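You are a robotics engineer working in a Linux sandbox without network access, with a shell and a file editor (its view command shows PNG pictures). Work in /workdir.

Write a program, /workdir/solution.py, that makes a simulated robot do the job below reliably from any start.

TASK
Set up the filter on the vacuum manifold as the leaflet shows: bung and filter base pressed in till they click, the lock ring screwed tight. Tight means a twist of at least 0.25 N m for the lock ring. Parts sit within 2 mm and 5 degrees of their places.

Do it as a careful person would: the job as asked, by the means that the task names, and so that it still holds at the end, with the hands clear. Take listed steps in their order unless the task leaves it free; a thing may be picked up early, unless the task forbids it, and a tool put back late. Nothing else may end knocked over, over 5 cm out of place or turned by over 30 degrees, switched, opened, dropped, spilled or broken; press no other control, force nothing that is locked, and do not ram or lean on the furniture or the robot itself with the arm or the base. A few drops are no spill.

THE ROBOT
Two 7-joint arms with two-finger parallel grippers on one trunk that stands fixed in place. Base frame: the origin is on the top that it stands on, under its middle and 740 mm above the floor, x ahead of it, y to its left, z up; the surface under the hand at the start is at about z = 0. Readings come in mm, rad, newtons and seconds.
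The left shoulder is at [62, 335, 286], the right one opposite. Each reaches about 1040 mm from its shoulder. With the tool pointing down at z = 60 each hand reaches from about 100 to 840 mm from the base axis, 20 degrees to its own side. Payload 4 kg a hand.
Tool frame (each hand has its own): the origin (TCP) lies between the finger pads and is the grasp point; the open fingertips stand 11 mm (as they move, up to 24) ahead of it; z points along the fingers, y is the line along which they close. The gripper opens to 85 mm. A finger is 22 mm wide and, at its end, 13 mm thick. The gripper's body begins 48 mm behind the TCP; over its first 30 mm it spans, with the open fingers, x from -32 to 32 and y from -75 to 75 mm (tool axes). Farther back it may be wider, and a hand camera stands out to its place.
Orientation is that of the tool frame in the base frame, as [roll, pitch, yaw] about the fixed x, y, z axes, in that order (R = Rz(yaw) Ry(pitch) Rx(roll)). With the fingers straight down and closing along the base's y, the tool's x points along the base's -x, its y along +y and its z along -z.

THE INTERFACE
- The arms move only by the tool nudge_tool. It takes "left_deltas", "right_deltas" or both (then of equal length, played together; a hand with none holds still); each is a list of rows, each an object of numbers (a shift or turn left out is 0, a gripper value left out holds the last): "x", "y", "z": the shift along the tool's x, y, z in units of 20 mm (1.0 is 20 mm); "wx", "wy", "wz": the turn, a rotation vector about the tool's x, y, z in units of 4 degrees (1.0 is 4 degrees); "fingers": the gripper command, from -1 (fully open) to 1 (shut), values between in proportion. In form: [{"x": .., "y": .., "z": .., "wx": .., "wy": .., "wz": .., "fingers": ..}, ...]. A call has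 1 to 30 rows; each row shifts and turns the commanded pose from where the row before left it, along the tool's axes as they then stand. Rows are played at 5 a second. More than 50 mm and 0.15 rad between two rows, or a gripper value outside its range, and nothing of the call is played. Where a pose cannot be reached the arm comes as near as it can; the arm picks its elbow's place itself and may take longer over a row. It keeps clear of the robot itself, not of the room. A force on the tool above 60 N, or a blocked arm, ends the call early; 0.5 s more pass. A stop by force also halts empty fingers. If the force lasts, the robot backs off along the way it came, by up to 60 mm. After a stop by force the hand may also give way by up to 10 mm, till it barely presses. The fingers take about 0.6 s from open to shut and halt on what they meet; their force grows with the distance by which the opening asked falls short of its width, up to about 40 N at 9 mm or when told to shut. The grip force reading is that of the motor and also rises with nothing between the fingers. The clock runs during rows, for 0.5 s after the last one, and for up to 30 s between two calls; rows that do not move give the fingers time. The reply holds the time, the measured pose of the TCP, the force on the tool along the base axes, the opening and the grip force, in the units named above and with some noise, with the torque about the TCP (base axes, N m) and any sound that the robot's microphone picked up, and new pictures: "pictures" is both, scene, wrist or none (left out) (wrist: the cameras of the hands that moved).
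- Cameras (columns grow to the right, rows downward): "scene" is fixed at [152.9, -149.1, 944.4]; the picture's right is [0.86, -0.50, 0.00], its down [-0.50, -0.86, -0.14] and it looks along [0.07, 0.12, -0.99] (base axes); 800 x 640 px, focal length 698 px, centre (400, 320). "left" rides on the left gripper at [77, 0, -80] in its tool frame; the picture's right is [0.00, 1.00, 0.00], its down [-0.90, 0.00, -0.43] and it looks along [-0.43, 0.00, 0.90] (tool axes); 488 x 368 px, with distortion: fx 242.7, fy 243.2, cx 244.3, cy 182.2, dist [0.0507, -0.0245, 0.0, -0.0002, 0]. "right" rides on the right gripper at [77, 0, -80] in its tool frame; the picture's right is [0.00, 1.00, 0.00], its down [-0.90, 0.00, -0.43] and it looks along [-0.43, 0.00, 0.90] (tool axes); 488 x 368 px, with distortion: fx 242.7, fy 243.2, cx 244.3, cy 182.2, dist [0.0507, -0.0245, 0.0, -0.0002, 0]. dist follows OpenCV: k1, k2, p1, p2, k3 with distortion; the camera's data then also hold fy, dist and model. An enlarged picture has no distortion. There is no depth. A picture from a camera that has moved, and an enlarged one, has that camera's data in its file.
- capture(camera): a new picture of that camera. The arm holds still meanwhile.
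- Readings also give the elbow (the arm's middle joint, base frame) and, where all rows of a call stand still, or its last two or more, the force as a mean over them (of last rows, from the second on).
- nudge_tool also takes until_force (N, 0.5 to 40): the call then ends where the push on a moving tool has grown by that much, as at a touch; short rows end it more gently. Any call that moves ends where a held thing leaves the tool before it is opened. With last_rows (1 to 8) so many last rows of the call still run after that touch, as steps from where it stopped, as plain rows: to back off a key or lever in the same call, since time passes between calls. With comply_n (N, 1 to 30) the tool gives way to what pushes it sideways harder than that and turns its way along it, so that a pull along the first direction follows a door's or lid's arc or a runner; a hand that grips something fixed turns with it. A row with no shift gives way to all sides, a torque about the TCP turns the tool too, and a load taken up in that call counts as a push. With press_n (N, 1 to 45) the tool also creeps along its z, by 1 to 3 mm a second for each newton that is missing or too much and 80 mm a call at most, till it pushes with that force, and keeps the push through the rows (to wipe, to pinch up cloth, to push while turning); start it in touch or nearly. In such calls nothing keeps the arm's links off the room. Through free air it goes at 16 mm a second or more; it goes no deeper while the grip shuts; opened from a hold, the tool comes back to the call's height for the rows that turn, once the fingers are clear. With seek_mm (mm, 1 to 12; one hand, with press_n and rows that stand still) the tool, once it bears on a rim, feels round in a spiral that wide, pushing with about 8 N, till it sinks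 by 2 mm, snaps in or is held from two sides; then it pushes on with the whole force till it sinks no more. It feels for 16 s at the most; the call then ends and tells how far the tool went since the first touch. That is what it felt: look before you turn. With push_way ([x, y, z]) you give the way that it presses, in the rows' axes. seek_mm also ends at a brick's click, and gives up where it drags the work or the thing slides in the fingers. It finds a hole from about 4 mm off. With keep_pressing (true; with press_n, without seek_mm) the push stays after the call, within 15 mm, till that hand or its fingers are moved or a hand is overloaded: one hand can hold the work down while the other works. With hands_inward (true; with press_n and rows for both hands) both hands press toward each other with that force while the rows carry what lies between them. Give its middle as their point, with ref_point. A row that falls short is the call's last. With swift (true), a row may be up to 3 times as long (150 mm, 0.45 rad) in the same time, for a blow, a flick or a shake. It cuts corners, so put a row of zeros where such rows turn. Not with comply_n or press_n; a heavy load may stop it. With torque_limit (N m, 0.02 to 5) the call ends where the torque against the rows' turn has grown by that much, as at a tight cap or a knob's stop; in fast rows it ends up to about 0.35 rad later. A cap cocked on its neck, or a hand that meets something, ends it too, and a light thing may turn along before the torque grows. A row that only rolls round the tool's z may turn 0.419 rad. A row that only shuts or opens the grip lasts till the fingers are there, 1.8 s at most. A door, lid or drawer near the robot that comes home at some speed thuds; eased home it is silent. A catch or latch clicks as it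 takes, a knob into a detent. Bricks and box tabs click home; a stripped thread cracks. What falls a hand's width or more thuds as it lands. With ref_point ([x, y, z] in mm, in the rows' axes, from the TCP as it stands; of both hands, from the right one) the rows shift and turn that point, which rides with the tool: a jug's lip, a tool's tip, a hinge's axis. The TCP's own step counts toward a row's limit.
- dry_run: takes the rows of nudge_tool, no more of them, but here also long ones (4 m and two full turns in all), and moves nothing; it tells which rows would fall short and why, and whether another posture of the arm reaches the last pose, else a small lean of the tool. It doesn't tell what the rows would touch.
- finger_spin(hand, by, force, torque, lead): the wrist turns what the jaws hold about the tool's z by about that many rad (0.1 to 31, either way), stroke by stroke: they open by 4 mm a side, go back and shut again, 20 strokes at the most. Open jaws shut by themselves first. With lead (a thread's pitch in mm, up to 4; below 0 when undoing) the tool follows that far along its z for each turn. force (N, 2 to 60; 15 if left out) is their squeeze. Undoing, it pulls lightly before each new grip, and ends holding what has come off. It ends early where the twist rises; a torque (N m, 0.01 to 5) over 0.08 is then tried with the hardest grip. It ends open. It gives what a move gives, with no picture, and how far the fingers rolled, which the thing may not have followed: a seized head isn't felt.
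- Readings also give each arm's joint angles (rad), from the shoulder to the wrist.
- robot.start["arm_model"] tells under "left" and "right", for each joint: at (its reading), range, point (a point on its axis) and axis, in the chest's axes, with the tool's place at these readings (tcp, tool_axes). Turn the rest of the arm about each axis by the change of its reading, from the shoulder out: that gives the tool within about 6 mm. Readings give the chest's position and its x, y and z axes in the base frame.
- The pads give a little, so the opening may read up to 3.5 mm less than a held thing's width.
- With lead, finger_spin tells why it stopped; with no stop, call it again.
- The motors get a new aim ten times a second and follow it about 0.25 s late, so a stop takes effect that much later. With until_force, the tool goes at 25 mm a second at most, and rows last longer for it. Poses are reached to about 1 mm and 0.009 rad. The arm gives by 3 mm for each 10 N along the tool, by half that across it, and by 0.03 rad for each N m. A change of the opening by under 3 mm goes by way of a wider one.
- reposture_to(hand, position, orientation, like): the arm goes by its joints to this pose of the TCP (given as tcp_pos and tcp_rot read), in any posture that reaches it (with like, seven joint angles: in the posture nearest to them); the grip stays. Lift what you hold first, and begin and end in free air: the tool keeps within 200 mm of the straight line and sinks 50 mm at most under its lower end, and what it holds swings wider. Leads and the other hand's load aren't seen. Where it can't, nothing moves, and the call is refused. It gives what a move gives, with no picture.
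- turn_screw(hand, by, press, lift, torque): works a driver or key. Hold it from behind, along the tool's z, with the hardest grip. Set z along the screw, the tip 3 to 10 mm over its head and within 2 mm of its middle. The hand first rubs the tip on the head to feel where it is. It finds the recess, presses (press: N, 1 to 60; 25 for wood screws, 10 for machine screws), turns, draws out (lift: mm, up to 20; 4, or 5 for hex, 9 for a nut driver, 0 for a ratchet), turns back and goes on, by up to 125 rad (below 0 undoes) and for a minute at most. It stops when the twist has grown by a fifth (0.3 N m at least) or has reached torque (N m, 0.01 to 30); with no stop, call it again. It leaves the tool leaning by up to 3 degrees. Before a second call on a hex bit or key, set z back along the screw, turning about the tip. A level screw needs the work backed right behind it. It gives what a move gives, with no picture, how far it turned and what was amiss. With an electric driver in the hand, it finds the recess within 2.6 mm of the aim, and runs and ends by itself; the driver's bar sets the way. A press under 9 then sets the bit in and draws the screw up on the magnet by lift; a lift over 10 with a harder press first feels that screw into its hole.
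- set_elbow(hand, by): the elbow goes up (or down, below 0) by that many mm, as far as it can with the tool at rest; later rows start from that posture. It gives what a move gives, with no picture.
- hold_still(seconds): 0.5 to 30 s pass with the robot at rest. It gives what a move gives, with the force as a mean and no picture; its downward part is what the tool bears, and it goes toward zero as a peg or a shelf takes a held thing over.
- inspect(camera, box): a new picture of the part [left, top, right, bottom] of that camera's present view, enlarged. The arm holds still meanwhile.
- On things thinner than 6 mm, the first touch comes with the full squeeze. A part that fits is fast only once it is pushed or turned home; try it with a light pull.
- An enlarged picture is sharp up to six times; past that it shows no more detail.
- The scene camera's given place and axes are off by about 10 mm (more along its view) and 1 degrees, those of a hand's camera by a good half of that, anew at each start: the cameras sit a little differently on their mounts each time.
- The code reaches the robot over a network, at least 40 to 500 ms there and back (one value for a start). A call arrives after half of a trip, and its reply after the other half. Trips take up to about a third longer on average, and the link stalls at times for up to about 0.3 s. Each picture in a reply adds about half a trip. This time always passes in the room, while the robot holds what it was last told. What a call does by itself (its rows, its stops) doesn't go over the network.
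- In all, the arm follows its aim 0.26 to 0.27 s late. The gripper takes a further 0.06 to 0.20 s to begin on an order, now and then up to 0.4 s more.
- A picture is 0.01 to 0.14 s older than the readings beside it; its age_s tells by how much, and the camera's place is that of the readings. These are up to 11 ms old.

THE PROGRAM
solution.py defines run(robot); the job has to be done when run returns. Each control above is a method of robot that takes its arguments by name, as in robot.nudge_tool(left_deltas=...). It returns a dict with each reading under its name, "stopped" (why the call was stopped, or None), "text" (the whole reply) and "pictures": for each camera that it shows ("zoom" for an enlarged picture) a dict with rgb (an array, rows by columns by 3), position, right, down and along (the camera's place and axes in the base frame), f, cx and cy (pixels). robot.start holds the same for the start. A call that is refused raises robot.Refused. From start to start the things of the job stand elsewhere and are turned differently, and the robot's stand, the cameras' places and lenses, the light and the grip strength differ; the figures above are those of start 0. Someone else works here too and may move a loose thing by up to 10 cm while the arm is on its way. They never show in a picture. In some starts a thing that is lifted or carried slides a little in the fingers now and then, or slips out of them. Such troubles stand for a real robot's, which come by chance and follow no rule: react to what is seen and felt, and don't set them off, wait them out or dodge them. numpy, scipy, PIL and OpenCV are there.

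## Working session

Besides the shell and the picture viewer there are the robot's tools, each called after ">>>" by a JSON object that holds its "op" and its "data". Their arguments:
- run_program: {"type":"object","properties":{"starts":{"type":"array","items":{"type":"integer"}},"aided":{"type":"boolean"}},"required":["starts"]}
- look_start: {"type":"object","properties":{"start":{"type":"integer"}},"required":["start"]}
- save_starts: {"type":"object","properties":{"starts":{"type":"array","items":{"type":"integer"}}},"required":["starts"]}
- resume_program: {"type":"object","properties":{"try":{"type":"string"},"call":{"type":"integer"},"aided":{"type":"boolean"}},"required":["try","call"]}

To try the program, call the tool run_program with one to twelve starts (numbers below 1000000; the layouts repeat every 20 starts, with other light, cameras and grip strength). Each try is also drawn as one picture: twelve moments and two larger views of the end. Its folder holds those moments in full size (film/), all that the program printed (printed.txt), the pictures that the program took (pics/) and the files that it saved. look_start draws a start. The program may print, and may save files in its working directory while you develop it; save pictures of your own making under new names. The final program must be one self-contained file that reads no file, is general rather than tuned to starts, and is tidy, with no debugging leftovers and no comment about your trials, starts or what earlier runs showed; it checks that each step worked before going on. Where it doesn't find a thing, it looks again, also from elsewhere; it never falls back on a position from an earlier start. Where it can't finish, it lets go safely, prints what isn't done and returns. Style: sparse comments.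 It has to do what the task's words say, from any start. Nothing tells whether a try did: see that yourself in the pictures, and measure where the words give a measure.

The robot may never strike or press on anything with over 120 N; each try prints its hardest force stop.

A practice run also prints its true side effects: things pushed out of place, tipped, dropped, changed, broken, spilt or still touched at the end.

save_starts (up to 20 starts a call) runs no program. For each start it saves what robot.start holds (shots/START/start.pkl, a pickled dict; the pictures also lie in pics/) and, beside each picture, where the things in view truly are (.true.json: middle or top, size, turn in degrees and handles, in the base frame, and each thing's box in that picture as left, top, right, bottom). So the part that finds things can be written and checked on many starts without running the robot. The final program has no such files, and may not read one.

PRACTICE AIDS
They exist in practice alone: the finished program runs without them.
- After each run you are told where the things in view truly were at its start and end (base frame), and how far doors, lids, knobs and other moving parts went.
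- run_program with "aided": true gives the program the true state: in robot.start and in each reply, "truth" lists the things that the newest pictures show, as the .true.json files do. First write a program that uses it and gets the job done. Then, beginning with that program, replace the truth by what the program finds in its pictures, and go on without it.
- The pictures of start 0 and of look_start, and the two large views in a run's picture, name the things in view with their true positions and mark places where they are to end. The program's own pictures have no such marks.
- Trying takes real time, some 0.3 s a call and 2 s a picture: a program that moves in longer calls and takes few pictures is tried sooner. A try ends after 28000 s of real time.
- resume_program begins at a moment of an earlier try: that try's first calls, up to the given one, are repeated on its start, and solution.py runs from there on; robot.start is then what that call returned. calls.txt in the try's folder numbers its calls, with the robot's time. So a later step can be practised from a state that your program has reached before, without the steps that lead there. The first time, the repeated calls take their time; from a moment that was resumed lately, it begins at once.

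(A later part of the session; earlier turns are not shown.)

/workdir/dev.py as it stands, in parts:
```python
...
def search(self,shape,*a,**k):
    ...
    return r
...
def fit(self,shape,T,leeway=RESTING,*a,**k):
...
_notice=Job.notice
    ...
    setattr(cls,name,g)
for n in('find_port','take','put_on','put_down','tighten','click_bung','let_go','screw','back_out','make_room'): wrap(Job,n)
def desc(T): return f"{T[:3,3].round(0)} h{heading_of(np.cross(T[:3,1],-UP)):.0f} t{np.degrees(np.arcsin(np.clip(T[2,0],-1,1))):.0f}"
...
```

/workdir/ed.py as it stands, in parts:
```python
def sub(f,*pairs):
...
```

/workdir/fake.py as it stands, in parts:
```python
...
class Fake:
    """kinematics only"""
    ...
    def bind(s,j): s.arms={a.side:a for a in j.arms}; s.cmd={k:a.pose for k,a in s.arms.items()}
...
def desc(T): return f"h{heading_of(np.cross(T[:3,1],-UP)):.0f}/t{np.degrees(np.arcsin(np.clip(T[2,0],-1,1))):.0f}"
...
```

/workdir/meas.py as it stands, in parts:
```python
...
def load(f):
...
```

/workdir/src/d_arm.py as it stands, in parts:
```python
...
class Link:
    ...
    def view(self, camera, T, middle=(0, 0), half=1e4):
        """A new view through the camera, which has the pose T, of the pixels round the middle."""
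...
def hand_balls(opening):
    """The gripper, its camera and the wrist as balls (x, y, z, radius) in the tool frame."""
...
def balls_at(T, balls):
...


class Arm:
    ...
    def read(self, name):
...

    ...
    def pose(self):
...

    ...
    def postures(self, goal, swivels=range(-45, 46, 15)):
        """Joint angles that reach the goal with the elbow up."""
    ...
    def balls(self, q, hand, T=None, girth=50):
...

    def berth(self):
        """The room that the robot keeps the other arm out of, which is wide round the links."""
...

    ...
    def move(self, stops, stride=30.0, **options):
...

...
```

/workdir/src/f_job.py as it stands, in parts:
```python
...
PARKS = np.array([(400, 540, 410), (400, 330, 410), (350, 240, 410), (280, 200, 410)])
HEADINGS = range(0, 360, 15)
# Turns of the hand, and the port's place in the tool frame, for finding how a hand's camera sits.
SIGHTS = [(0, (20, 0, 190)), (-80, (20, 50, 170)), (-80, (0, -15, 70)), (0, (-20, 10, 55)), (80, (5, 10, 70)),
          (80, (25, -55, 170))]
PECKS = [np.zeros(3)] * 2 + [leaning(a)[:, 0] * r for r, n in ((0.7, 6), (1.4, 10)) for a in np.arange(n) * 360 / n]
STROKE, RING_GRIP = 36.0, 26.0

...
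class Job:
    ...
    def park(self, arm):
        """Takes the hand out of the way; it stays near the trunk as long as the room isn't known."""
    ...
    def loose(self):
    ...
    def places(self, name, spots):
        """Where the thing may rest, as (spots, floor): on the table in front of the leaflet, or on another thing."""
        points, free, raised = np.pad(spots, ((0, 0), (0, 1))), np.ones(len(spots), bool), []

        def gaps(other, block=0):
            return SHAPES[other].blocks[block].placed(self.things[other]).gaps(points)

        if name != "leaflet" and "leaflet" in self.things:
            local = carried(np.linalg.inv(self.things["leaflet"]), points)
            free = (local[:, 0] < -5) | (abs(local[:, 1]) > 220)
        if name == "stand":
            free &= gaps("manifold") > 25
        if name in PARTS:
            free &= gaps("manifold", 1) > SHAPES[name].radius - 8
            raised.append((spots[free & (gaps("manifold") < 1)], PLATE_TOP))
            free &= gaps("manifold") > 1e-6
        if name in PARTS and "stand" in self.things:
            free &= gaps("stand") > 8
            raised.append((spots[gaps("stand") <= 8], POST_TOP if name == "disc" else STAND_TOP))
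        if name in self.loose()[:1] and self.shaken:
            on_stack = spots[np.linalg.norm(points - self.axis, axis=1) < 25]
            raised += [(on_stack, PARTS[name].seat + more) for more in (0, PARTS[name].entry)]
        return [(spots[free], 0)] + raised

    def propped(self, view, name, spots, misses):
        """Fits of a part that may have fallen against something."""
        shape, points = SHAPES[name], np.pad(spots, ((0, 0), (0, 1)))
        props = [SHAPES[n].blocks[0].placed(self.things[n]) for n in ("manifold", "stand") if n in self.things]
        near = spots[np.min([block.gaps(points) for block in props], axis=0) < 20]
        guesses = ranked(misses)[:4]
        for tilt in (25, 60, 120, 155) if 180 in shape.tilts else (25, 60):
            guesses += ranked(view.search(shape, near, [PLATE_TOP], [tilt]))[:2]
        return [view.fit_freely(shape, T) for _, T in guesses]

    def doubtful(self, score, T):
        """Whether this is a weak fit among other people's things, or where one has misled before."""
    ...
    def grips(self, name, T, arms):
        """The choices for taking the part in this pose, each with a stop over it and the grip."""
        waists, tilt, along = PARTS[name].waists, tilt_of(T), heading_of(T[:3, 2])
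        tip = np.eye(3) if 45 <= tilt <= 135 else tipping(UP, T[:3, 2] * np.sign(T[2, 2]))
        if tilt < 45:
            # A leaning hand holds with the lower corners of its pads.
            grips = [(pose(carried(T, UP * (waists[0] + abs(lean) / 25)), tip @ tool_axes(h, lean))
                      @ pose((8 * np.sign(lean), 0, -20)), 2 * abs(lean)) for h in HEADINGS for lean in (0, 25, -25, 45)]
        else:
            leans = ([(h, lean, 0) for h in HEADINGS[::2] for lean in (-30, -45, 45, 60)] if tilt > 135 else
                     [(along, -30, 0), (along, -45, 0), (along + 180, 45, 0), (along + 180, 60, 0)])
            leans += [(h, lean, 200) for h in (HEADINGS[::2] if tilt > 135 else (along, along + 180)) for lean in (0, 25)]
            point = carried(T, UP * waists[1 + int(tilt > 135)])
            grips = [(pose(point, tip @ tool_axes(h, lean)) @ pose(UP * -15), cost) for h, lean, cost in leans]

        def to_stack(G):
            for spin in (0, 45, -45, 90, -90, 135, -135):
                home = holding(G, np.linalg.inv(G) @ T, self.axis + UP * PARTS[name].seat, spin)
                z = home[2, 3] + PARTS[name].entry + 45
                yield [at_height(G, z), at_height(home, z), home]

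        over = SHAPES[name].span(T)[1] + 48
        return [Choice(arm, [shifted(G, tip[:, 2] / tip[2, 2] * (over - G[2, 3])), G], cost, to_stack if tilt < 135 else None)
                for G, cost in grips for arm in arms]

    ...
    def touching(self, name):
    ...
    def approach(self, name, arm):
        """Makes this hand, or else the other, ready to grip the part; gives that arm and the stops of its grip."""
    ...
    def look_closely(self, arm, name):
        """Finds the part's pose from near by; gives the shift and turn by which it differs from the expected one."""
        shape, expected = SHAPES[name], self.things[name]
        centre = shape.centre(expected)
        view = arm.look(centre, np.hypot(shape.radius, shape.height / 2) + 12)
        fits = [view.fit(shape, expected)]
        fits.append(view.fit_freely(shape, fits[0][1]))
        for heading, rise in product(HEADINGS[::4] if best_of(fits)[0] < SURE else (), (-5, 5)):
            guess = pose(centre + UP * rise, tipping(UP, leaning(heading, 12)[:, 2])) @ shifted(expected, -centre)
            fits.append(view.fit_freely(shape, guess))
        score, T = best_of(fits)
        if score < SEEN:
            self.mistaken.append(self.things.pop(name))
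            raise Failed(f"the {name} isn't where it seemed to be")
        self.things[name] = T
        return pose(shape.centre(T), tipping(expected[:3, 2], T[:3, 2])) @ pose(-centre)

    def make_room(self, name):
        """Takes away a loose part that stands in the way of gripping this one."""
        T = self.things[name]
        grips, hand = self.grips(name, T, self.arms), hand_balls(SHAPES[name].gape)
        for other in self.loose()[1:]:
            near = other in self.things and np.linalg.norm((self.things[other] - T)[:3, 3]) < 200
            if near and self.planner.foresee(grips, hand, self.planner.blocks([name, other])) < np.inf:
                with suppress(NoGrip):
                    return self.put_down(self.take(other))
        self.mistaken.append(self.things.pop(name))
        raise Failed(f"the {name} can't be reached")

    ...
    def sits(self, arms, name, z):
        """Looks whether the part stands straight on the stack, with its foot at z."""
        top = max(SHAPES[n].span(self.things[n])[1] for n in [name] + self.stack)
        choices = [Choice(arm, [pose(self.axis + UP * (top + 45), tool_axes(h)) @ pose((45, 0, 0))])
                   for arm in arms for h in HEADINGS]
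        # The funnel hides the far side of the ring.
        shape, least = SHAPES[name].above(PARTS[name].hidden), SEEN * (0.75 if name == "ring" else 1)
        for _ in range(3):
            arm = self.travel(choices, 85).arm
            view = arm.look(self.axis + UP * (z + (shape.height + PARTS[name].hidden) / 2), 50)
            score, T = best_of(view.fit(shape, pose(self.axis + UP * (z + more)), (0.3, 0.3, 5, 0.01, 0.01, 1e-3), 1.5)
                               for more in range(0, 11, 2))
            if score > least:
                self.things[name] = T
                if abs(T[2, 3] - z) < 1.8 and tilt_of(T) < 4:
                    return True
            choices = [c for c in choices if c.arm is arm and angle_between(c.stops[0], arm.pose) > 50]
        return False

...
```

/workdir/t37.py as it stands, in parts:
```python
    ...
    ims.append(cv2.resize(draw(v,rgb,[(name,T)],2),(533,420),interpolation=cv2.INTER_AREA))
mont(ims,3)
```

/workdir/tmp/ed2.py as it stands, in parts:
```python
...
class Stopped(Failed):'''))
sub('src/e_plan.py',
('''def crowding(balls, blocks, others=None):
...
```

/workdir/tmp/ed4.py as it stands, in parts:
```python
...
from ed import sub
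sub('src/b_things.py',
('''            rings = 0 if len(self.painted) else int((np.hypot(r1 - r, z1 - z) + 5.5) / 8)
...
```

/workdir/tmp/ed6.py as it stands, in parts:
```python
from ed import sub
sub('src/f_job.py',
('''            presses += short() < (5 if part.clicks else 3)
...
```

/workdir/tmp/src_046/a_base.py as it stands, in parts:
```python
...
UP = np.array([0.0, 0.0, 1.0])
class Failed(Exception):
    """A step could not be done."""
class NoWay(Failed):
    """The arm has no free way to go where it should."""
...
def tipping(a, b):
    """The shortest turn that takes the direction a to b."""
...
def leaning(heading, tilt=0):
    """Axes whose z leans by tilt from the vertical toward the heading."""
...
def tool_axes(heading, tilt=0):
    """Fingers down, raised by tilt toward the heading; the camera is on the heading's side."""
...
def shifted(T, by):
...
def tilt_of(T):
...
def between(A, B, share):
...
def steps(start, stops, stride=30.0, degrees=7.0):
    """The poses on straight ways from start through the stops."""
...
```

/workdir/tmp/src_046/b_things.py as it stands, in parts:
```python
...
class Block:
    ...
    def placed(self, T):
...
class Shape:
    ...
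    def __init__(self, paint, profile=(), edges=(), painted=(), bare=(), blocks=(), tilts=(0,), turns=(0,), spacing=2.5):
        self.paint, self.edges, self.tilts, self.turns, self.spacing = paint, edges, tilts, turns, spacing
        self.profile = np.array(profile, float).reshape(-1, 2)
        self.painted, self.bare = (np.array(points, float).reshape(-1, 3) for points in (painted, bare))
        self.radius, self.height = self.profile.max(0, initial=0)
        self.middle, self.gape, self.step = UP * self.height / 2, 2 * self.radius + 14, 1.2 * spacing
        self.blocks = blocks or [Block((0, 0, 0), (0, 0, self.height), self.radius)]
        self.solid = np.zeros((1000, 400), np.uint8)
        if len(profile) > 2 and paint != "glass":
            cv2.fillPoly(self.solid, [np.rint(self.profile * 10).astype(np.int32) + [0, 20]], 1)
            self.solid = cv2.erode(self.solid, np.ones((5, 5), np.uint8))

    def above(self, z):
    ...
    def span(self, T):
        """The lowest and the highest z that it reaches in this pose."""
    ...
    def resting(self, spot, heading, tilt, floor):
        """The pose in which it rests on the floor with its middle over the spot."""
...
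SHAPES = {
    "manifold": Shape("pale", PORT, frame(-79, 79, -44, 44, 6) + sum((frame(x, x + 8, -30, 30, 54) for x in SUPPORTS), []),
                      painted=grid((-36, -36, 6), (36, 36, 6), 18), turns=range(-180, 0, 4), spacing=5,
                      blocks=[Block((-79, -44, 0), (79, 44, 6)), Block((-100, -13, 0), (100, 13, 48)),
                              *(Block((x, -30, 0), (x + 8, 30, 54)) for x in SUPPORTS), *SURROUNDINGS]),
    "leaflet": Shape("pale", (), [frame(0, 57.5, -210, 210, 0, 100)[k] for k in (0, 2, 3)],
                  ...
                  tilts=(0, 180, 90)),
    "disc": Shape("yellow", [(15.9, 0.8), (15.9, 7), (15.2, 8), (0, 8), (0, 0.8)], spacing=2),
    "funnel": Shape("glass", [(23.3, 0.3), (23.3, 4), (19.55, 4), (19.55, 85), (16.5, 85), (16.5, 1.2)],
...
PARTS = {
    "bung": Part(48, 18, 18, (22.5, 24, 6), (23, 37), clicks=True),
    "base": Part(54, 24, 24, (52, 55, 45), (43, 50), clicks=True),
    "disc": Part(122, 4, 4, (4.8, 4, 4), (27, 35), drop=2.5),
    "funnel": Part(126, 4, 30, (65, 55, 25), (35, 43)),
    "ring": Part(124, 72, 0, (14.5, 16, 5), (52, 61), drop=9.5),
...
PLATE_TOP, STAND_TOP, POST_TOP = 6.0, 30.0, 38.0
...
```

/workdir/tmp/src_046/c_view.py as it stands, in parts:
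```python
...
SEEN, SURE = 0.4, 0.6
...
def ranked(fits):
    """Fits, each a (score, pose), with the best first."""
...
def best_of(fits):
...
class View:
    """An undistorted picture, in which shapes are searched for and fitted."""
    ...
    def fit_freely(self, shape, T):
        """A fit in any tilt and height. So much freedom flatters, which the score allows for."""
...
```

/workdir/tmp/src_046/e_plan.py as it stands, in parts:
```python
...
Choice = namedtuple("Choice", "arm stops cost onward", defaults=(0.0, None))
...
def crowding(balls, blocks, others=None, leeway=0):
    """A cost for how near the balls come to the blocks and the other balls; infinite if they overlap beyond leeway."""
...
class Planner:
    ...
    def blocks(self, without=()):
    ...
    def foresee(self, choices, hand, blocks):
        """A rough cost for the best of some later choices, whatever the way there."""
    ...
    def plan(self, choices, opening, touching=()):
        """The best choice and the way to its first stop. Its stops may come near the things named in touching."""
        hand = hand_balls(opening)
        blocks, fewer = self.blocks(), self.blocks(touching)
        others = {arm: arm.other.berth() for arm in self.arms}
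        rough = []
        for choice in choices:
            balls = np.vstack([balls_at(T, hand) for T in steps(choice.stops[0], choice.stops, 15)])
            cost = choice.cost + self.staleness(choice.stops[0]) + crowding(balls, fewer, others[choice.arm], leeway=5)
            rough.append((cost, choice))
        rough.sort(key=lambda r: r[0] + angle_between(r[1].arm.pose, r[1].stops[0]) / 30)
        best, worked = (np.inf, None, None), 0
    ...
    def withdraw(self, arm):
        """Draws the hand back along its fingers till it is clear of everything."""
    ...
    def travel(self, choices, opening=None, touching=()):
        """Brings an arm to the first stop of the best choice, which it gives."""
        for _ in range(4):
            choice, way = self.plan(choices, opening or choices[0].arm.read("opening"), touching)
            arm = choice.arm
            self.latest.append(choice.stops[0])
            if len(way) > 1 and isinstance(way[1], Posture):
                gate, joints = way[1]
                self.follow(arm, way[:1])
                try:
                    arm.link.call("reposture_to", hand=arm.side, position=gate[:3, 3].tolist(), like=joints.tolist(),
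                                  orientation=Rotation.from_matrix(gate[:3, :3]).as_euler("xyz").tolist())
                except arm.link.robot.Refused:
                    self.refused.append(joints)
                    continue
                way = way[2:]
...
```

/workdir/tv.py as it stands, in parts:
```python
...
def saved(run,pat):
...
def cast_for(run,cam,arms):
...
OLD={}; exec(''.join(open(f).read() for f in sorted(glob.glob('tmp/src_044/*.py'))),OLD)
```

```bash
cd /workdir && python3 - <<'EOF'
from ed import sub
sub('src/b_things.py',('''        if len(profile) > 2 and paint != "glass":''','''        if len(profile) > 2:'''))
EOF
cat > t43.py <<'EOF'
from tv import *
new=SHAPES['funnel']; old=OLD['SHAPES']['funnel']
import copy
see=copy.copy(new); see.solid=new.solid*0
na=new.above(30); sa=copy.copy(na); sa.solid=na.solid*0
for run in ('047_start76','047_start78','047_start89','045_start60','045_start61','045_start64','045_start66','045_start67','045_start72','045_start74','045_start77','045_start79'):
  st=pickle.load(open(sorted(glob.glob(f'runs/{run}/state*.pkl'))[-1],'rb')); axis=st[3]
  for n,pic,cam,Ts,truth,arms in saved(run,'funnel'):
    c,cast=cast_for(run,cam,arms); v=View(pic,cam,cast); z=Ts[0][2,3]
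    if 120<z<132:
        o=[best_of(v.fit(s,pose(axis+UP*(126+more)),(0.3,0.3,5,0.01,0.01,1e-3),1.5) for more in range(0,11,2)) for s in (sa,na)]
        print(run,n,'sits',*[f'{s:.2f} z{T[2,3]:.1f} t{tilt_of(T):.1f} |' for s,T in o])
    elif z>150:
        P,G=arms[c=='right']; o=[]
        for s in (see,new):
            best=(SEEN,P@G)
            for slid in range(0,13,2): best=best_of([best,v.fit(s,shifted(P@G,UP*-slid),(1,0.3,3,1e-4,0.01,1e-4),2,P[:3,:3])])
            o.append(best)
        print(run,n,'gauge',*[f'{s:.2f} {T[:3,3]-axis} t{tilt_of(T):.1f} |' for s,T in o])
EOF
OMP_NUM_THREADS=1 timeout 560 python3 t43.py
```

```text
047_start76 167 gauge 0.63 [ -0.58  -0.17 175.13] t0.2 | 0.73 [ -0.58  -0.17 175.06] t0.2 |
047_start76 184 sits 0.52 z124.8 t0.2 | 0.70 z124.8 t0.2 |
047_start78 159 gauge 0.60 [ -0.41   0.91 176.21] t0.4 | 0.71 [ -0.3    0.86 176.26] t0.4 |
047_start78 175 sits 0.56 z127.1 t0.5 | 0.76 z127.2 t0.6 |
047_start89 145 gauge 0.61 [ -0.18   0.28 175.08] t0.5 | 0.70 [ -0.11   0.39 175.12] t0.4 |
047_start89 160 sits 0.46 z127.0 t0.6 | 0.60 z127.0 t0.6 |
045_start60 149 gauge 0.61 [ -0.45   0.75 167.12] t0.2 | 0.73 [ -0.45   0.79 167.15] t0.2 |
045_start60 168 sits 0.51 z124.6 t0.4 | 0.69 z124.6 t0.3 |
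045_start61 148 gauge 0.58 [ -0.32   0.66 174.89] t0.2 | 0.72 [ -0.33   0.67 174.84] t0.2 |
045_start61 165 sits 0.53 z126.4 t0.0 | 0.71 z126.4 t0.0 |
045_start64 142 gauge 0.58 [  0.18  -0.03 175.32] t0.2 | 0.65 [  0.05   0.2  175.26] t0.1 |
045_start64 159 sits 0.53 z125.9 t0.3 | 0.72 z125.9 t0.3 |
045_start66 158 gauge 0.58 [ -0.99  -0.39 175.83] t0.5 | 0.69 [ -0.93  -0.33 175.79] t0.5 |
045_start66 172 sits 0.54 z126.2 t0.4 | 0.74 z126.2 t0.4 |
045_start67 150 gauge 0.62 [ -0.07  -0.09 175.84] t0.2 | 0.73 [ -0.05  -0.08 175.84] t0.2 |
045_start67 168 sits 0.53 z126.2 t0.2 | 0.72 z126.2 t0.2 |
045_start72 150 gauge 0.58 [  0.16   0.3  174.57] t0.2 | 0.68 [  0.21   0.24 174.59] t0.2 |
045_start72 168 sits 0.55 z125.3 t0.3 | 0.74 z125.3 t0.2 |
045_start74 149 gauge 0.57 [  0.55   1.15 175.88] t0.1 | 0.69 [  0.59   1.22 175.95] t0.1 |
045_start74 165 sits 0.56 z127.4 t0.4 | 0.75 z127.4 t0.4 |
045_start77 149 gauge 0.60 [  0.27  -0.06 175.29] t0.2 | 0.76 [  0.3   -0.09 175.29] t0.2 |
045_start77 165 sits 0.57 z125.2 t0.3 | 0.77 z125.2 t0.3 |
045_start79 163 gauge 0.62 [ -0.3    0.31 175.63] t0.4 | 0.76 [ -0.2    0.34 175.69] t0.4 |
045_start79 178 sits 0.52 z127.2 t0.5 | 0.68 z127.3 t0.5 |
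```

```bash
cd /workdir && python3 - <<'EOF'
from ed import sub
sub('src/f_job.py',("if abs(T[2, 3] - z) < 1.8 and tilt_of(T) < 4:","if abs(T[2, 3] - z) < 2.2 and tilt_of(T) < 4:"))
EOF
for r in 100 101 104 106 110 112; do echo == $r; grep -n "DROPPED\|=== step\|FAILED in [^p]\|FAILED in put" runs/046_start$r/log.txt | cut -c1-130 | tail -n +3 | head -22; done
cat > t44.py <<'EOF'
from fake import *
def load(run,n,name,centre,tilt,heading,floor=0):
    r=Fake(int(run.split('start')[1])%20); j=Job(r); r.bind(j)
    st=pickle.load(open(f'runs/{run}/state{n:04d}.pkl','rb')); j.things.update(st[0]); j.stack,j.scene_error,j.axis=st[1:4]; j.shaken=True
    j.things[name]=SHAPES[name].resting(np.array(centre,float),heading,tilt,floor)
    for a in j.arms: j.park(a)
    return r,j
def why(j,name):
    T=j.things[name]; hand=hand_balls(SHAPES[name].gape); bl=j.planner.blocks(j.touching(name))
    for c in j.grips(name,T,j.arms):
        B=np.vstack([balls_at(x,hand) for x in steps(c.stops[0],c.stops,15)]); g=[(b.gaps(B[:,:3])-B[:,3]).min() for b in bl]; O=c.arm.other.berth()
        ps=c.arm.postures(c.stops[1]); ag=[round(min((b.gaps(A[:,:3])-A[:,3]).min() for b in bl if not b.soft)) for A in [c.arm.balls(q,hand[:0]) for q in ps]]
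        print(c.arm.side,desc(c.stops[1]),'gap %.0f block %d'%(min(g),np.argmin(g)),'other %.0f'%(cdist(B[:,:3],O[:,:3])-B[:,3:]-O[:,3]).min(),'postures',len(ps),max(ag,default=None))
if __name__=='__main__':
    r,j=load('047_start85',192,'funnel',(95,227),92.6,131); why(j,'funnel')
EOF
OMP_NUM_THREADS=1 python3 t44.py
```

```text
== 100
91:[45 190s cpu99] DROPPED bung row 12 hand [350.4 -29.7 154. ] from axis [0.47 0.38]
92:[45 190s cpu99] FAILED in put_on the bung doesn't sit right
93:[45 190s cpu99] === step; stack [] []
146:[66 293s cpu172] === step; stack [] []
200:[89 402s cpu244] === step; stack [] []
249:[124 485s cpu265] === step; stack ['bung'] ['snap']
278:[139 546s cpu295] DROPPED base row 4 hand [ 322.4 -141.8  195.2] from axis [ -27.53 -111.72]
279:[139 546s cpu295] FAILED in put_on the base slipped out of the fingers
280:[139 546s cpu295] === step; stack ['bung'] ['snap', 'thud']
306:[144 601s cpu343] FAILED in take the fingers have no room at the base
308:[144 601s cpu343] FAILED in make_room the base can't be reached
309:[144 601s cpu343] === step; stack ['bung'] ['snap', 'thud']
339:[148 662s cpu397] FAILED in take the fingers have no room at the base
341:[148 662s cpu398] FAILED in make_room the base can't be reached
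342:[148 662s cpu398] === step; stack ['bung'] ['snap', 'thud']
367:[152 708s cpu440] FAILED in take the fingers have no room at the base
369:[152 708s cpu440] FAILED in make_room the base can't be reached
370:[152 708s cpu440] === step; stack ['bung'] ['snap', 'thud']
418:[158 791s cpu535] FAILED in take the fingers have no room at the base
420:[158 791s cpu535] FAILED in make_room the base can't be reached
421:[158 791s cpu535] === step; stack ['bung'] ['snap', 'thud']
466:[164 876s cpu630] FAILED in take the fingers have no room at the base
== 101
93:[45 190s cpu102] DROPPED bung row 12 hand [349.   67.9 153.6] from axis [-0.92 -1.92]
94:[45 190s cpu102] FAILED in put_on the bung doesn't sit right
95:[45 190s cpu102] === step; stack [] []
139:[70 289s cpu171] === step; stack [] []
198:[116 387s cpu190] === step; stack ['bung'] ['snap']
222:[133 449s cpu217] DROPPED base row 7 hand [348.8  71.6 196.4] from axis [-1.12  1.78]
223:[133 449s cpu217] FAILED in put_on the base doesn't sit right
224:[133 449s cpu217] === step; stack ['bung'] ['snap']
283:[156 570s cpu367] === step; stack ['bung'] ['snap']
341:[197 674s cpu391] === step; stack ['bung', 'base'] ['snap', 'snap', 'pop']
364:[212 720s cpu407] DROPPED disc row 9 hand [349.5  70.6 199.2] from axis [-0.42  0.78]
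369:[218 736s cpu416] FAILED in put_on the disc doesn't sit right
370:[218 736s cpu416] === step; stack ['bung', 'base'] ['snap', 'snap', 'pop', 'thud']
388:[225 771s cpu431] FAILED in take the fingers have no room at the disc
409:[239 821s cpu454] DROPPED ring row 12 hand [ 378.5 -298.6  122.6] from axis [  28.58 -368.42]
410:[239 821s cpu454] FAILED in put_down the ring slipped out of the fingers
411:[239 821s cpu454] FAILED in make_room the ring slipped out of the fingers
412:[239 821s cpu454] === step; stack ['bung', 'base'] ['snap', 'snap', 'pop', 'thud', 'thud']
434:[257 883s cpu473] FAILED in put_on the disc slipped out of the fingers
435:[257 883s cpu473] === step; stack ['bung', 'base'] ['snap', 'snap', 'pop', 'thud', 'thud']
477:[291 969s cpu497] === step; stack ['bung', 'base', 'disc'] ['snap', 'snap', 'pop', 'thud', 'thud']
508:[306 1036s cpu534] DROPPED funnel row 7 hand [349.7  67.7 260.6] from axis [-0.22 -2.12]
== 104
94:[51 215s cpu112] DROPPED bung row 9 hand [302.2 121.5 154.9] from axis [2.32 1.68]
95:[51 215s cpu112] FAILED in put_on the bung doesn't sit right
96:[51 215s cpu112] === step; stack [] []
137:[65 295s cpu156] FAILED in take the fingers have no room at the bung
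139:[65 295s cpu156] FAILED in make_room the bung can't be reached
140:[65 295s cpu156] === step; stack [] []
207:[112 484s cpu229] FAILED in take the bung is nowhere to be seen
208:[112 484s cpu229] === step; stack [] []
237:[119 529s cpu258] FAILED in take the fingers have no room at the bung
239:[119 529s cpu258] FAILED in make_room the bung can't be reached
240:[119 529s cpu258] === step; stack [] []
308:[166 708s cpu331] FAILED in take the bung is nowhere to be seen
309:[166 708s cpu331] === step; stack [] []
339:[173 754s cpu363] FAILED in take the fingers have no room at the bung
341:[173 754s cpu363] FAILED in make_room the bung can't be reached
342:[173 754s cpu363] === step; stack [] []
414:[218 927s cpu437] FAILED in take the bung is nowhere to be seen
415:[218 927s cpu437] === step; stack [] []
442:[225 971s cpu465] FAILED in take the fingers have no room at the bung
444:[225 971s cpu465] FAILED in make_room the bung can't be reached
445:[225 971s cpu465] === step; stack [] []
514:[268 1153s cpu537] FAILED in take the bung is nowhere to be seen
== 106
92:[47 189s cpu125] DROPPED bung row 7 hand [252.2 -29.7 153.1] from axis [2.33 0.4 ]
93:[47 189s cpu125] FAILED in put_on the bung doesn't sit right
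94:[47 189s cpu125] === step; stack [] []
133:[68 293s cpu214] === step; stack [] []
182:[103 377s cpu243] === step; stack ['bung'] ['snap']
214:[118 434s cpu274] DROPPED base row 3 hand [289.2 -58.4 194.9] from axis [ 39.33 -28.3 ]
215:[118 434s cpu274] FAILED in put_on the base doesn't sit right
216:[118 434s cpu274] === step; stack ['bung'] ['snap', 'thud']
294:[167 545s cpu309] === step; stack ['bung', 'base'] ['snap', 'thud', 'snap', 'pop']
320:[182 595s cpu333] DROPPED disc row 7 hand [250.8 -27.8 200.3] from axis [0.93 2.3 ]
325:[188 611s cpu341] FAILED in put_on the disc doesn't sit right
326:[188 611s cpu341] === step; stack ['bung', 'base'] ['snap', 'thud', 'snap', 'pop']
373:[220 688s cpu368] === step; stack ['bung', 'base', 'disc'] ['snap', 'thud', 'snap', 'pop']
408:[235 758s cpu432] DROPPED funnel row 15 hand [249.6 -29.9 260.4] from axis [-0.27  0.2 ]
412:[237 761s cpu434] === step; stack ['bung', 'base', 'disc', 'funnel'] ['snap', 'thud', 'snap', 'pop']
431:[252 807s cpu452] DROPPED ring row 11 hand [250.5 -29.8 284.2] from axis [0.63 0.3 ]
436:[258 820s cpu459] FAILED in put_on the ring doesn't sit right
437:[258 820s cpu459] === step; stack ['bung', 'base', 'disc', 'funnel'] ['snap', 'thud', 'snap', 'pop']
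516:[301 1046s cpu581] FAILED in take the ring is nowhere to be seen
517:[301 1046s cpu581] === step; stack ['bung', 'base', 'disc', 'funnel'] ['snap', 'thud', 'snap', 'pop']
593:[354 1280s cpu701] FAILED in take the ring is nowhere to be seen
594:[354 1280s cpu701] === step; stack ['bung', 'base', 'disc', 'funnel'] ['snap', 'thud', 'snap', 'pop']
== 110
86:[45 194s cpu114] DROPPED bung row 12 hand [348.8  68.2 151.9] from axis [-1.21 -1.64]
87:[45 194s cpu114] FAILED in put_on the bung doesn't sit right
88:[45 194s cpu114] === step; stack [] []
191:[84 420s cpu263] FAILED in take the bung is nowhere to be seen
192:[84 420s cpu263] === step; stack [] []
239:[94 495s cpu322] FAILED in take the left arm met something
240:[94 495s cpu322] === step; stack [] []
270:[100 541s cpu358] FAILED in take the bung isn't where it seemed to be
271:[100 541s cpu358] === step; stack [] []
315:[105 608s cpu408] FAILED in take the fingers have no room at the bung
317:[105 608s cpu410] FAILED in make_room the bung can't be reached
318:[105 608s cpu410] === step; stack [] []
417:[141 793s cpu527] FAILED in take the bung is nowhere to be seen
418:[141 793s cpu527] === step; stack [] []
482:[179 890s cpu565] === step; stack ['bung'] ['snap']
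506:[194 941s cpu590] DROPPED base row 7 hand [351.2  68.  195.1] from axis [ 1.19 -1.84]
507:[194 941s cpu590] FAILED in put_on the base doesn't sit right
508:[194 941s cpu590] === step; stack ['bung'] ['snap']
628:[222 1213s cpu870] FAILED in take the fingers have no room at the base
630:[222 1213s cpu870] FAILED in make_room the base can't be reached
631:[222 1213s cpu870] === step; stack ['bung'] ['snap', 'thud', 'thud', 'thud']
710:[232 1352s cpu1078] FAILED in take the base isn't where it seemed to be
== 112
88:[45 188s cpu97] DROPPED bung row 7 hand [350.3 -31.5 153.4] from axis [ 0.35 -1.27]
89:[45 188s cpu97] FAILED in put_on the bung doesn't sit right
90:[45 188s cpu97] === step; stack [] []
167:[66 285s cpu177] === step; stack [] []
203:[89 391s cpu253] === step; stack [] []
248:[123 474s cpu273] === step; stack ['bung'] ['snap']
273:[138 529s cpu296] DROPPED base row 10 hand [353.1 -29.6 196.1] from axis [3.15 0.63]
274:[138 529s cpu296] FAILED in put_on the base doesn't sit right
275:[138 529s cpu296] === step; stack ['bung'] ['snap']
340:[175 639s cpu336] === step; stack ['bung', 'base'] ['snap', 'snap', 'pop']
367:[190 685s cpu353] DROPPED disc row 6 hand [348.6 -30.9 198.1] from axis [-1.35 -0.67]
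372:[198 710s cpu363] FAILED in put_on the disc doesn't sit right
373:[198 710s cpu363] === step; stack ['bung', 'base'] ['snap', 'snap', 'pop']
441:[241 896s cpu442] FAILED in take the disc is nowhere to be seen
442:[241 896s cpu442] === step; stack ['bung', 'base'] ['snap', 'snap', 'pop']
509:[289 1081s cpu505] FAILED in take the disc is nowhere to be seen
510:[289 1081s cpu505] === step; stack ['bung', 'base'] ['snap', 'snap', 'pop']
574:[333 1254s cpu580] FAILED in take the disc is nowhere to be seen
575:[333 1254s cpu580] === step; stack ['bung', 'base'] ['snap', 'snap', 'pop']
623:[359 1363s cpu625] FAILED in take the fingers have no room at the disc
625:[359 1363s cpu625] FAILED in make_room the disc can't be reached
626:[359 1363s cpu625] === step; stack ['bung', 'base'] ['snap', 'snap', 'pop']
left h131/t-30 gap -60 block 4 other 481 postures 0 None
right h131/t-30 gap -60 block 4 other -77 postures 22 23
left h131/t-45 gap -54 block 4 other 492 postures 0 None
right h131/t-45 gap -54 block 4 other -37 postures 0 None
left h-49/t45 gap -54 block 4 other 477 postures 0 None
right h-49/t45 gap -54 block 4 other -61 postures 0 None
left h-49/t60 gap -63 block 4 other 492 postures 0 None
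right h-49/t60 gap -63 block 4 other -38 postures 0 None
left h131/t0 gap -42 block 4 other 422 postures 0 None
right h131/t0 gap -42 block 4 other -54 postures 23 84
left h131/t25 gap -4 block 4 other 310 postures 0 None
right h131/t25 gap -4 block 4 other -2 postures 26 92
left h-49/t0 gap -10 block 4 other 394 postures 0 None
right h-49/t0 gap -10 block 4 other -43 postures 23 84
left h-49/t25 gap -56 block 4 other 444 postures 0 None
right h-49/t25 gap -56 block 4 other -82 postures 24 45
```

```bash
cd /workdir && cat > tmp/ed7.py <<'EOF'
from ed import sub
sub('src/b_things.py',
('''(0, 8), (0, 0.8)], spacing=2),''','''(0, 8), (0, 0.8)], tilts=(0, 90), spacing=2),'''))
sub('src/f_job.py',
('''        if name in self.loose()[:1] and self.shaken:
            on_stack = spots[np.linalg.norm(points - self.axis, axis=1) < 25]
            raised += [(on_stack, PARTS[name].seat + more) for more in (0, PARTS[name].entry)]
        return [(spots[free], 0)] + raised
''','''        return [(spots[free], 0)] + raised + self.perches(name, spots, (0, 1))

    def perches(self, name, spots, shares):
        """Where a dropped part may rest on the stack: so many shares of its way in above its seat."""
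        if name not in self.loose()[:1] or not self.shaken:
            return []
        near = spots[np.linalg.norm(spots - self.axis[:2], axis=1) < 25]
        return [(near, PARTS[name].seat + share * PARTS[name].entry) for share in shares]
'''),
('''        shape, points = SHAPES[name], np.pad(spots, ((0, 0), (0, 1)))
        props = [SHAPES[n].blocks[0].placed(self.things[n]) for n in ("manifold", "stand") if n in self.things]
        near = spots[np.min([block.gaps(points) for block in props], axis=0) < 20]
        guesses = ranked(misses)[:4]
        for tilt in (25, 60, 120, 155) if 180 in shape.tilts else (25, 60):
            guesses += ranked(view.search(shape, near, [PLATE_TOP], [tilt]))[:2]
        return [view.fit_freely(shape, T) for _, T in guesses]
''','''        shape, points = SHAPES[name], np.pad(spots, ((0, 0), (0, 1)))
        gaps = [SHAPES[n].blocks[0].placed(self.things[n]).gaps(points) for n in PROPS if n in self.things]
        near = spots[(abs(np.array(gaps) - 5) < 15).any(0)]
        guesses = ranked(misses)[:4]
        tilts = (25, 60, 120, 155) if 180 in shape.tilts else (25, 60)
        for tilt, (there, floor) in product(tilts, [(near, PLATE_TOP), *self.perches(name, spots, [0.75])]):
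            guesses += ranked(view.search(shape, there, [floor], [tilt]))[:2]
        return [view.fit_freely(shape, T) for _, T in guesses]
'''),
('''HEADINGS = range(0, 360, 15)
''','''HEADINGS = range(0, 360, 15)
PROPS = ("manifold", "stand", "leaflet")
'''),
('''            leans += [(h, lean, 200) for h in (HEADINGS[::2] if tilt > 135 else (along, along + 180)) for lean in (0, 25)]
''','''            # These only serve to carry it to where there is more room.
            leans += ([(h, lean, 200) for h in HEADINGS[::2] for lean in (0, 25)] if tilt > 135 else
                      [(h, lean, 200) for h in (along, along + 180) for lean in (0, 25, -25, 45)])
'''),
('''        """Takes away a loose part that stands in the way of gripping this one."""
''','''        """Takes away a loose part that stands in the way of gripping this one, or else shoves this one clear."""
'''),
('''        self.mistaken.append(self.things.pop(name))
        raise Failed(f"the {name} can't be reached")
''','''        self.mistaken.append(T)
        with suppress(NoWay):
            return self.shove(name)
        del self.things[name]
        raise Failed(f"the {name} can't be reached")

    def shove(self, name):
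        """Pushes the part with shut fingers to where it can be gripped."""
        shape, T, blocks = SHAPES[name], self.things[name], self.planner.blocks([name])
        centre, body, choices = shape.centre(T), [shape.blocks[0].placed(T)], []
        for way in (leaning(heading)[:, 0] for heading in HEADINGS):
            room = np.min([block.gaps(np.linspace(centre, centre + SHOVE * way, 4)) for block in blocks[1:]], axis=0)
            if room.min() < min(room[0], shape.radius) - 4:
                continue
            later = self.planner.foresee(self.grips(name, shifted(T, SHOVE * way), self.arms), hand_balls(shape.gape), blocks)
            behind = shape.span(pose((0, 0, 0), tipping(way, UP)) @ shifted(T, -centre))[0] - 20
            tips = centre * (1, 1, 0) + behind * way + UP * (shape.span(T)[0] + 14)
            for heading, lean in product(HEADINGS[::3], (0, 30, 50)):
                G = pose(tips, tool_axes(heading, lean)) @ pose(UP * -17)
                if crowding(balls_at(G, hand_balls(0)), body) < np.inf:
                    stops = [shifted(G, UP * 110), G, shifted(G, (SHOVE + 7) * way)]
                    choices += [Choice(arm, stops, min(later, 2000) / 2 + lean) for arm in self.arms]
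        arm, stops = self.travel(choices, 0, [name])[:2]
        self.things[name] = shifted(T, (stops[2] - stops[1])[:3, 3])
        arm.move([between(*stops[:2], 0.8), stops[1]], stride=5, until_force=4)
        arm.move(stops[2:], stride=3, until_force=4)
        arm.move([shifted(between(*stops[1:], 0.8), UP * rise) for rise in (0, 110)], stride=10)
'''),
("STROKE, RING_GRIP = 36.0, 26.0","STROKE, RING_GRIP, SHOVE = 36.0, 26.0, 70.0"),
)
sub('src/e_plan.py',
('''            choice, way = self.plan(choices, opening or choices[0].arm.read("opening"), touching)''',
'''            choice, way = self.plan(choices, opening, touching)'''),
('''        hand = hand_balls(opening)
        blocks, fewer''','''        if not choices:
            raise NoWay("the hand has nowhere to go")
        hand = hand_balls(choices[0].arm.read("opening") if opening is None else opening)
        blocks, fewer'''))
sub('dev.py',("'back_out','make_room')","'back_out','make_room','shove')"))
EOF
PYTHONPATH=. python3 tmp/ed7.py; for a in "100 140 144" "104 52 65" "112 350 359" "110 86 100" "101 306 320"; do set -- $a; echo "== $1"; W=170 ./lg.sh 046_start$1 $2 $3 all | grep "search\|fit\|met\|stopped\|leant\|plan" | awk '{for(i=1;i<=NF;i++) if($i ~ /^0\.[4-9][0-9]$/ || $i=="plan" || $i=="!"){print; break}}' | grep -v "stand 0\|ring 0.[7-9]\|disc 0.[7-9]" | tail -12; done
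```

```text
== 100
[141 553s cpu321]    search base 0.68 [ 320.71 -165.7    23.45] tilt 90 17.5s ([321.0, -168.0, 24.0], 90)
[141 553s cpu331]    fit funnel 0.61 [377.99 172.53  42.5 ] moved [ 0.04  0.03 -0.  ] tilt 0.0 ([373.0, 174.0, 43.0], 0)
[141 553s cpu331] FAILED in plan there is no free way for the hand
[141 553s cpu334]   plan right [ 321. -166.  250.] h15 t0 way [250] from q [-0.49  0.19  0.08  1.3  -0.02  1.64  0.57] 2.7s
[143 588s cpu335]    fit base 0.63 [ 321.2  -167.08   23.45] moved [ 0.49 -1.38  0.  ] tilt 90.0 ([321.0, -168.0, 24.0], 90)
[143 588s cpu342] FAILED in plan there is no free way for the hand
[143 588s cpu343]   plan right [ 400. -540.  410.] h0 t0 way [410] from q [ 0.13  0.1  -0.46  1.97  0.05  1.09 -0.36] 1.0s
[144 601s cpu343] FAILED in plan there is no free way for the hand
== 104
[60 266s cpu139]    fit base 0.81 [397.76 166.26  36.  ] moved [-0.21  0.33  0.  ] tilt 0.0 ([398.0, 166.0, 36.0], 0)
[60 266s cpu141]   plan left [340. 230. 290.] h-30 t0 way [290] from q [ 1.56  0.41  1.04  1.58 -0.36  1.36  0.05] 2.2s
[62 273s cpu142]    fit base 0.88 [397.73 165.58  36.  ] moved [-0.04 -0.69  0.  ] tilt 0.0 ([398.0, 166.0, 36.0], 0)
[62 273s cpu144]   plan left [120.  10. 290.] h-60 t0 way [290] from q [ 1.57 -0.07  1.19  1.95  0.06  1.21  0.12] 2.3s
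[64 280s cpu149]    search bung 0.52 [101.21 -11.22  15.85] tilt 77 2.0s ([102.0, -12.0, 16.0], 76)
[64 280s cpu149]    fit freely bung 0.42 [101.22 -11.28  16.16] moved [ 0.   -0.06  0.3 ] tilt 76.5 ([102.0, -12.0, 16.0], 76)
[64 280s cpu149]    fit freely bung 0.42 [101.17 -11.25  16.03] moved [-0.04 -0.02  0.18] tilt 76.5 ([102.0, -12.0, 16.0], 76)
[64 280s cpu150]    fit freely bung 0.43 [101.21 -11.28  16.34] moved [-1.78  0.7   0.49] tilt 76.6 ([102.0, -12.0, 16.0], 76)
[64 280s cpu150]    fit freely bung 0.42 [101.1  -11.2   15.66] moved [ 2.34 -4.13 -0.2 ] tilt 76.5 ([102.0, -12.0, 16.0], 76)
[64 280s cpu151] FAILED in plan there is no free way for the hand
[64 280s cpu153]   plan left [400. 540. 410.] h0 t0 way [410] from q [ 1.87  0.06  0.52  1.86 -0.03  1.23 -0.29] 1.8s
[65 295s cpu156] FAILED in plan there is no free way for the hand
== 112
[350 1329s cpu615]   plan right [ 120. -210.  290.] h0 t0 way [290] from q [-0.22  0.06 -0.23  1.46  0.01  1.61 -0.  ] 2.1s
[352 1335s cpu616]   plan right [ 400. -330.  410.] h0 t0 way [410] from q [-0.11 -0.59 -0.52  2.2  -0.28  1.48 -0.31] 0.4s
[353 1340s cpu618]   plan left [120. 230. 290.] h-150 t0 way [290] from q [ 0.87  0.07  0.97  1.49 -0.06  1.61  1.15] 1.9s
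[355 1346s cpu619]   plan left [400. 330. 410.] h-60 t0 way [410] from q [ 1.4  -0.49  0.17  2.25  0.08  1.38  1.35] 0.7s
[356 1351s cpu621]   plan right [ 560. -210.  290.] h30 t0 way [290] from q [-0.21  0.07 -0.24  1.46  0.01  1.61 -0.03] 2.0s
[358 1356s cpu623]    search disc 0.51 [ 512.4  -177.06   21.37] tilt 60 0.5s ([511.0, -175.0, 16.0], 96)
[358 1356s cpu624]    fit freely disc 0.40 [ 513.1  -177.04   23.28] moved [0.71 0.02 1.91] tilt 64.5 ([511.0, -175.0, 16.0], 96)
[358 1356s cpu624]    fit freely disc 0.40 [ 513.02 -177.07   23.19] moved [ 0.6  -0.02  1.82] tilt 64.2 ([511.0, -175.0, 16.0], 96)
[358 1356s cpu624] FAILED in plan there is no free way for the hand
[358 1356s cpu625]   plan right [ 400. -330.  410.] h0 t0 way [410] from q [ 0.01  0.54 -0.39  1.23  0.2   1.41  0.14] 0.3s
[359 1363s cpu625] FAILED in plan there is no free way for the hand
== 110
[94 495s cpu323]   plan left [400. 540. 410.] h-60 t0 way [410] from q [ 0.93  0.68  0.06  1.84  0.05  0.87 -0.68] 0.9s
[96 501s cpu324]    fit bung 0.61 [326.08  58.32  23.69] moved [ 0.7  2.9 -0. ] tilt 20.2 ([324.0, 56.0, 22.0], 19)
[96 501s cpu326]    fit base 0.77 [294.67 197.32  36.  ] moved [2.52 3.51 0.  ] tilt 0.0 ([292.0, 195.0, 36.0], 0)
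[96 501s cpu327]    fit funnel 0.67 [420.82 238.89  42.5 ] moved [0.26 0.26 0.  ] tilt 0.0 ([417.0, 234.0, 43.0], 0)
[96 501s cpu331]   plan right [303.  48.  92.] h1 t18 way [92] from q [-0.76  0.21 -0.26  1.3   0.05  1.64  1.55] 4.3s
[96 501s cpu334]   plan right [326.  58. 250.] h30 t0 way [250] from q [-0.76  0.21 -0.26  1.3   0.05  1.64  1.55] 2.6s
[98 518s cpu344]    search bung 0.49 [317.86  53.12  24.67] tilt 25 1.8s ([324.0, 56.0, 22.0], 19)
[98 518s cpu351]    fit freely bung 0.43 [317.77  53.14  22.27] moved [-0.09  0.02 -2.4 ] tilt 21.4 ([324.0, 56.0, 22.0], 19)
[98 518s cpu351]    fit freely bung 0.41 [317.92  53.27  23.08] moved [ 0.25 -0.16 -1.58] tilt 21.7 ([324.0, 56.0, 22.0], 19)
[98 518s cpu353]    fit base 0.87 [292.07 194.27  36.  ] moved [-2.6  -3.05  0.  ] tilt 0.0 ([292.0, 195.0, 36.0], 0)
[98 518s cpu354]   plan right [342.  65.  90.] h2 t-19 way [90] from q [ 0.55  0.53 -0.67  1.47  0.33  1.27 -0.73] 1.8s
[100 541s cpu359]   plan right [ 400. -540.  410.] h0 t0 way [410] from q [ 0.62  0.94 -0.49  1.26  0.21  1.34 -1.07] 0.6s
== 101
[306 1036s cpu535]   plan left [372.  31. 256.] h-60 t0 way [256] from q [-0.11  0.57 -1.33  1.71  0.58  1.33 -0.29] 1.3s
[308 1038s cpu538]   plan left [395.  70. 256.] h0 t0 way [256] from q [ 0.02  0.64 -1.25  1.59  0.62  1.37 -0.29] 1.8s
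[310 1044s cpu540]   plan left [372. 109. 256.] h60 t0 way [256] from q [ 0.01  0.51 -0.98  1.61  0.43  1.26 -1.07] 2.0s
[312 1050s cpu542]   plan left [400. 540. 410.] h-30 t0 way [410] from q [ 0.04  0.31 -0.74  1.75  0.23  1.16 -1.89] 0.7s
[314 1056s cpu652]   plan left [350.  70. 259.] h-30 t0 way [259] from q [-1.05  0.27 -0.69  1.27  0.17  1.66  0.91] 3.9s
[314 1056s cpu653]   plan left [350.  70. 341.] h-30 t0 way [341] from q [-1.05  0.27 -0.69  1.27  0.17  1.66  0.91] 1.1s
[316 1091s cpu682]   plan left [340.  10. 290.] h-30 t0 way [290] from q [-0.01  0.33 -1.03  1.51  0.28  1.46 -0.5 ] 1.7s
[318 1123s cpu721]   plan left [340. 230. 290.] h30 t0 way [290] from q [ 0.2   0.46 -0.98  1.54  0.39  1.35 -0.7 ] 2.1s
[320 1156s cpu750]   plan left [560.  10. 290.] h30 t0 way [290] from q [-0.35  0.03 -0.7   1.9   0.02  1.22 -0.89] 3.3s
```

```bash
cd /workdir && cat > t45.py <<'EOF'
from t44 import *
def seen(run,n,name,C):
    Ts=pickle.load(open(f'runs/{run}/v{n:04d}_notice.pkl','rb'))[1]
    return min(Ts,key=lambda T:np.linalg.norm(SHAPES[name].centre(T)-C))
def case(run,stn,n,name,C,T=None):
    r,j=load(run,stn,name,(0,0),0,0); j.things[name]=seen(run,n,name,np.array(C)) if T is None else T
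    j.gauge_grip=lambda arm:None; j.sink=lambda *a:0
    for k in range(4):
        t=time.time(); T=j.things[name]
        try:
            arm,stops=j.approach(name,j.arms[0]); print(run,name,'grip',arm.side,desc(stops[1]),f'{time.time()-t:.0f}s'); break
        except NoGrip:
            try: j.shove(name); print(run,name,'shoved',(j.things[name]-T)[:3,3],[desc(a.pose) for a in j.arms],f'{time.time()-t:.0f}s',flush=True)
            except Failed as e: print(run,name,'no shove',e,f'{time.time()-t:.0f}s'); break
            for a in j.arms: j.planner.withdraw(a); j.park(a)
if __name__=='__main__':
    case('047_start85',192,199,'funnel',(95,227,22))
    case('046_start100',139,143,'base',(321,-168,24))
    case('046_start104',51,64,'bung',(102,-12,16))
    for h in (0,45,90,135): case('046_start112',198,358,'disc',(511,-175,16),SHAPES['disc'].resting(np.array((511.,-175)),h,90,0))
EOF
OMP_NUM_THREADS=1 timeout 550 python3 t45.py
```

```text
047_start85 funnel grip left h131/t45 1s
046_start100 base shoved [ 38.5  -66.68   0.  ] ['h-135/t0', 'h30/t0'] 13s
046_start100 base grip left h64/t-30 1s
046_start104 bung shoved [ 0. 77.  0.] ['h-60/t0', 'h180/t30'] 21s
046_start104 bung grip left h34/t0 1s
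046_start112 disc grip left h180/t0 1s
046_start112 disc shoved [-19.93 -74.38   0.  ] ['h-60/t0', 'h180/t0'] 5s
046_start112 disc grip left h-135/t0 2s
046_start112 disc shoved [-19.93 -74.38   0.  ] ['h-60/t0', 'h180/t0'] 4s
046_start112 disc grip left h-90/t25 1s
046_start112 disc grip left h135/t-30 1s
```

```bash
cd /workdir && (OMP_NUM_THREADS=1 python3 t37.py 046_start112 disc "(202,204,206,208,210,358)" 198; cp tmp/a.png tmp/b.png; ls runs/046_start112/v02*notice.jpg | head -12 | tr '\n' ' '; ls runs/046_start101/v03*notice.jpg | head -12 | tr '\n' ' '; ls runs/046_start106/v02[5-9]*notice.jpg | head -12 | tr '\n' ' ')
```

```text
208 right []  3s
358 right ['disc'] (array([ 511.  , -173.83,   15.9 ]), 90, -78, np.float64(0.57)) 6s
runs/046_start112/v0201_notice.jpg runs/046_start112/v0203_notice.jpg runs/046_start112/v0205_notice.jpg runs/046_start112/v0208_notice.jpg runs/046_start112/v0213_notice.jpg runs/046_start112/v0215_notice.jpg runs/046_start112/v0217_notice.jpg runs/046_start112/v0220_notice.jpg runs/046_start112/v0222_notice.jpg runs/046_start112/v0225_notice.jpg runs/046_start112/v0227_notice.jpg runs/046_start112/v0230_notice.jpg runs/046_start101/v0314_notice.jpg runs/046_start101/v0316_notice.jpg runs/046_start101/v0318_notice.jpg runs/046_start101/v0320_notice.jpg runs/046_start101/v0322_notice.jpg runs/046_start101/v0324_notice.jpg runs/046_start101/v0326_notice.jpg runs/046_start101/v0331_notice.jpg runs/046_start101/v0333_notice.jpg runs/046_start101/v0336_notice.jpg runs/046_start101/v0339_notice.jpg runs/046_start101/v0341_notice.jpg runs/046_start106/v0260_notice.jpg runs/046_start106/v0262_notice.jpg runs/046_start106/v0265_notice.jpg runs/046_start106/v0267_notice.jpg runs/046_start106/v0272_notice.jpg runs/046_start106/v0274_notice.jpg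 runs/046_start106/v0277_notice.jpg runs/046_start106/v0279_notice.jpg runs/046_start106/v0281_notice.jpg runs/046_start106/v0284_notice.jpg runs/046_start106/v0287_notice.jpg runs/046_start106/v0290_notice.jpg 
```

```bash
cd /workdir && (OMP_NUM_THREADS=1 python3 t37.py 046_start101 funnel "(314,316,331)" 306 > tmp/o1.txt 2>&1; cp tmp/a.png tmp/c.png) & cd /workdir; sed 's#^mont(ims,3)#cv2.imwrite("tmp/d.png",np.hstack(ims)[...,::-1])#' t37.py > t37b.py; OMP_NUM_THREADS=1 python3 t37b.py 046_start106 ring "(260,262,265)" 258; OMP_NUM_THREADS=1 python3 t37b.py 046_start112 disc "(201,203)" 198; wait; cat tmp/o1.txt; python3 -c "
import cv2,numpy as np
a=cv2.imread('tmp/c.png');b=cv2.imread('tmp/d.png');W=max(a.shape[1],b.shape[1]);cv2.imwrite('tmp/a.png',np.vstack([np.pad(x,((0,0),(0,W-x.shape[1]),(0,0))) for x in (a,b)]))"
```

```text
260 scene ['ring'] (array([253.75, -32.37, 198.19]), 28, 6, np.float64(0.7)) 23s
262 right []  13s
265 left ['ring'] (array([252.  , -28.46, 201.83]), 30, 3, np.float64(0.7)) 20s
201 scene []  6s
203 left []  0s
Traceback (most recent call last):
  File "/workdir/t37.py", line 4, in <module>
    st=pickle.load(open(f'runs/{run}/state{stn:04d}.pkl','rb')); j.stack,j.scene_error,j.axis=st[1:4]; j.shaken=True
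                   ~~~~^^^^^^^^^^^^^^^^^^^^^^^^^^^^^^^^^^^^^^^
FileNotFoundError: [Errno 2] No such file or directory: 'runs/046_start101/state0306.pkl'
```

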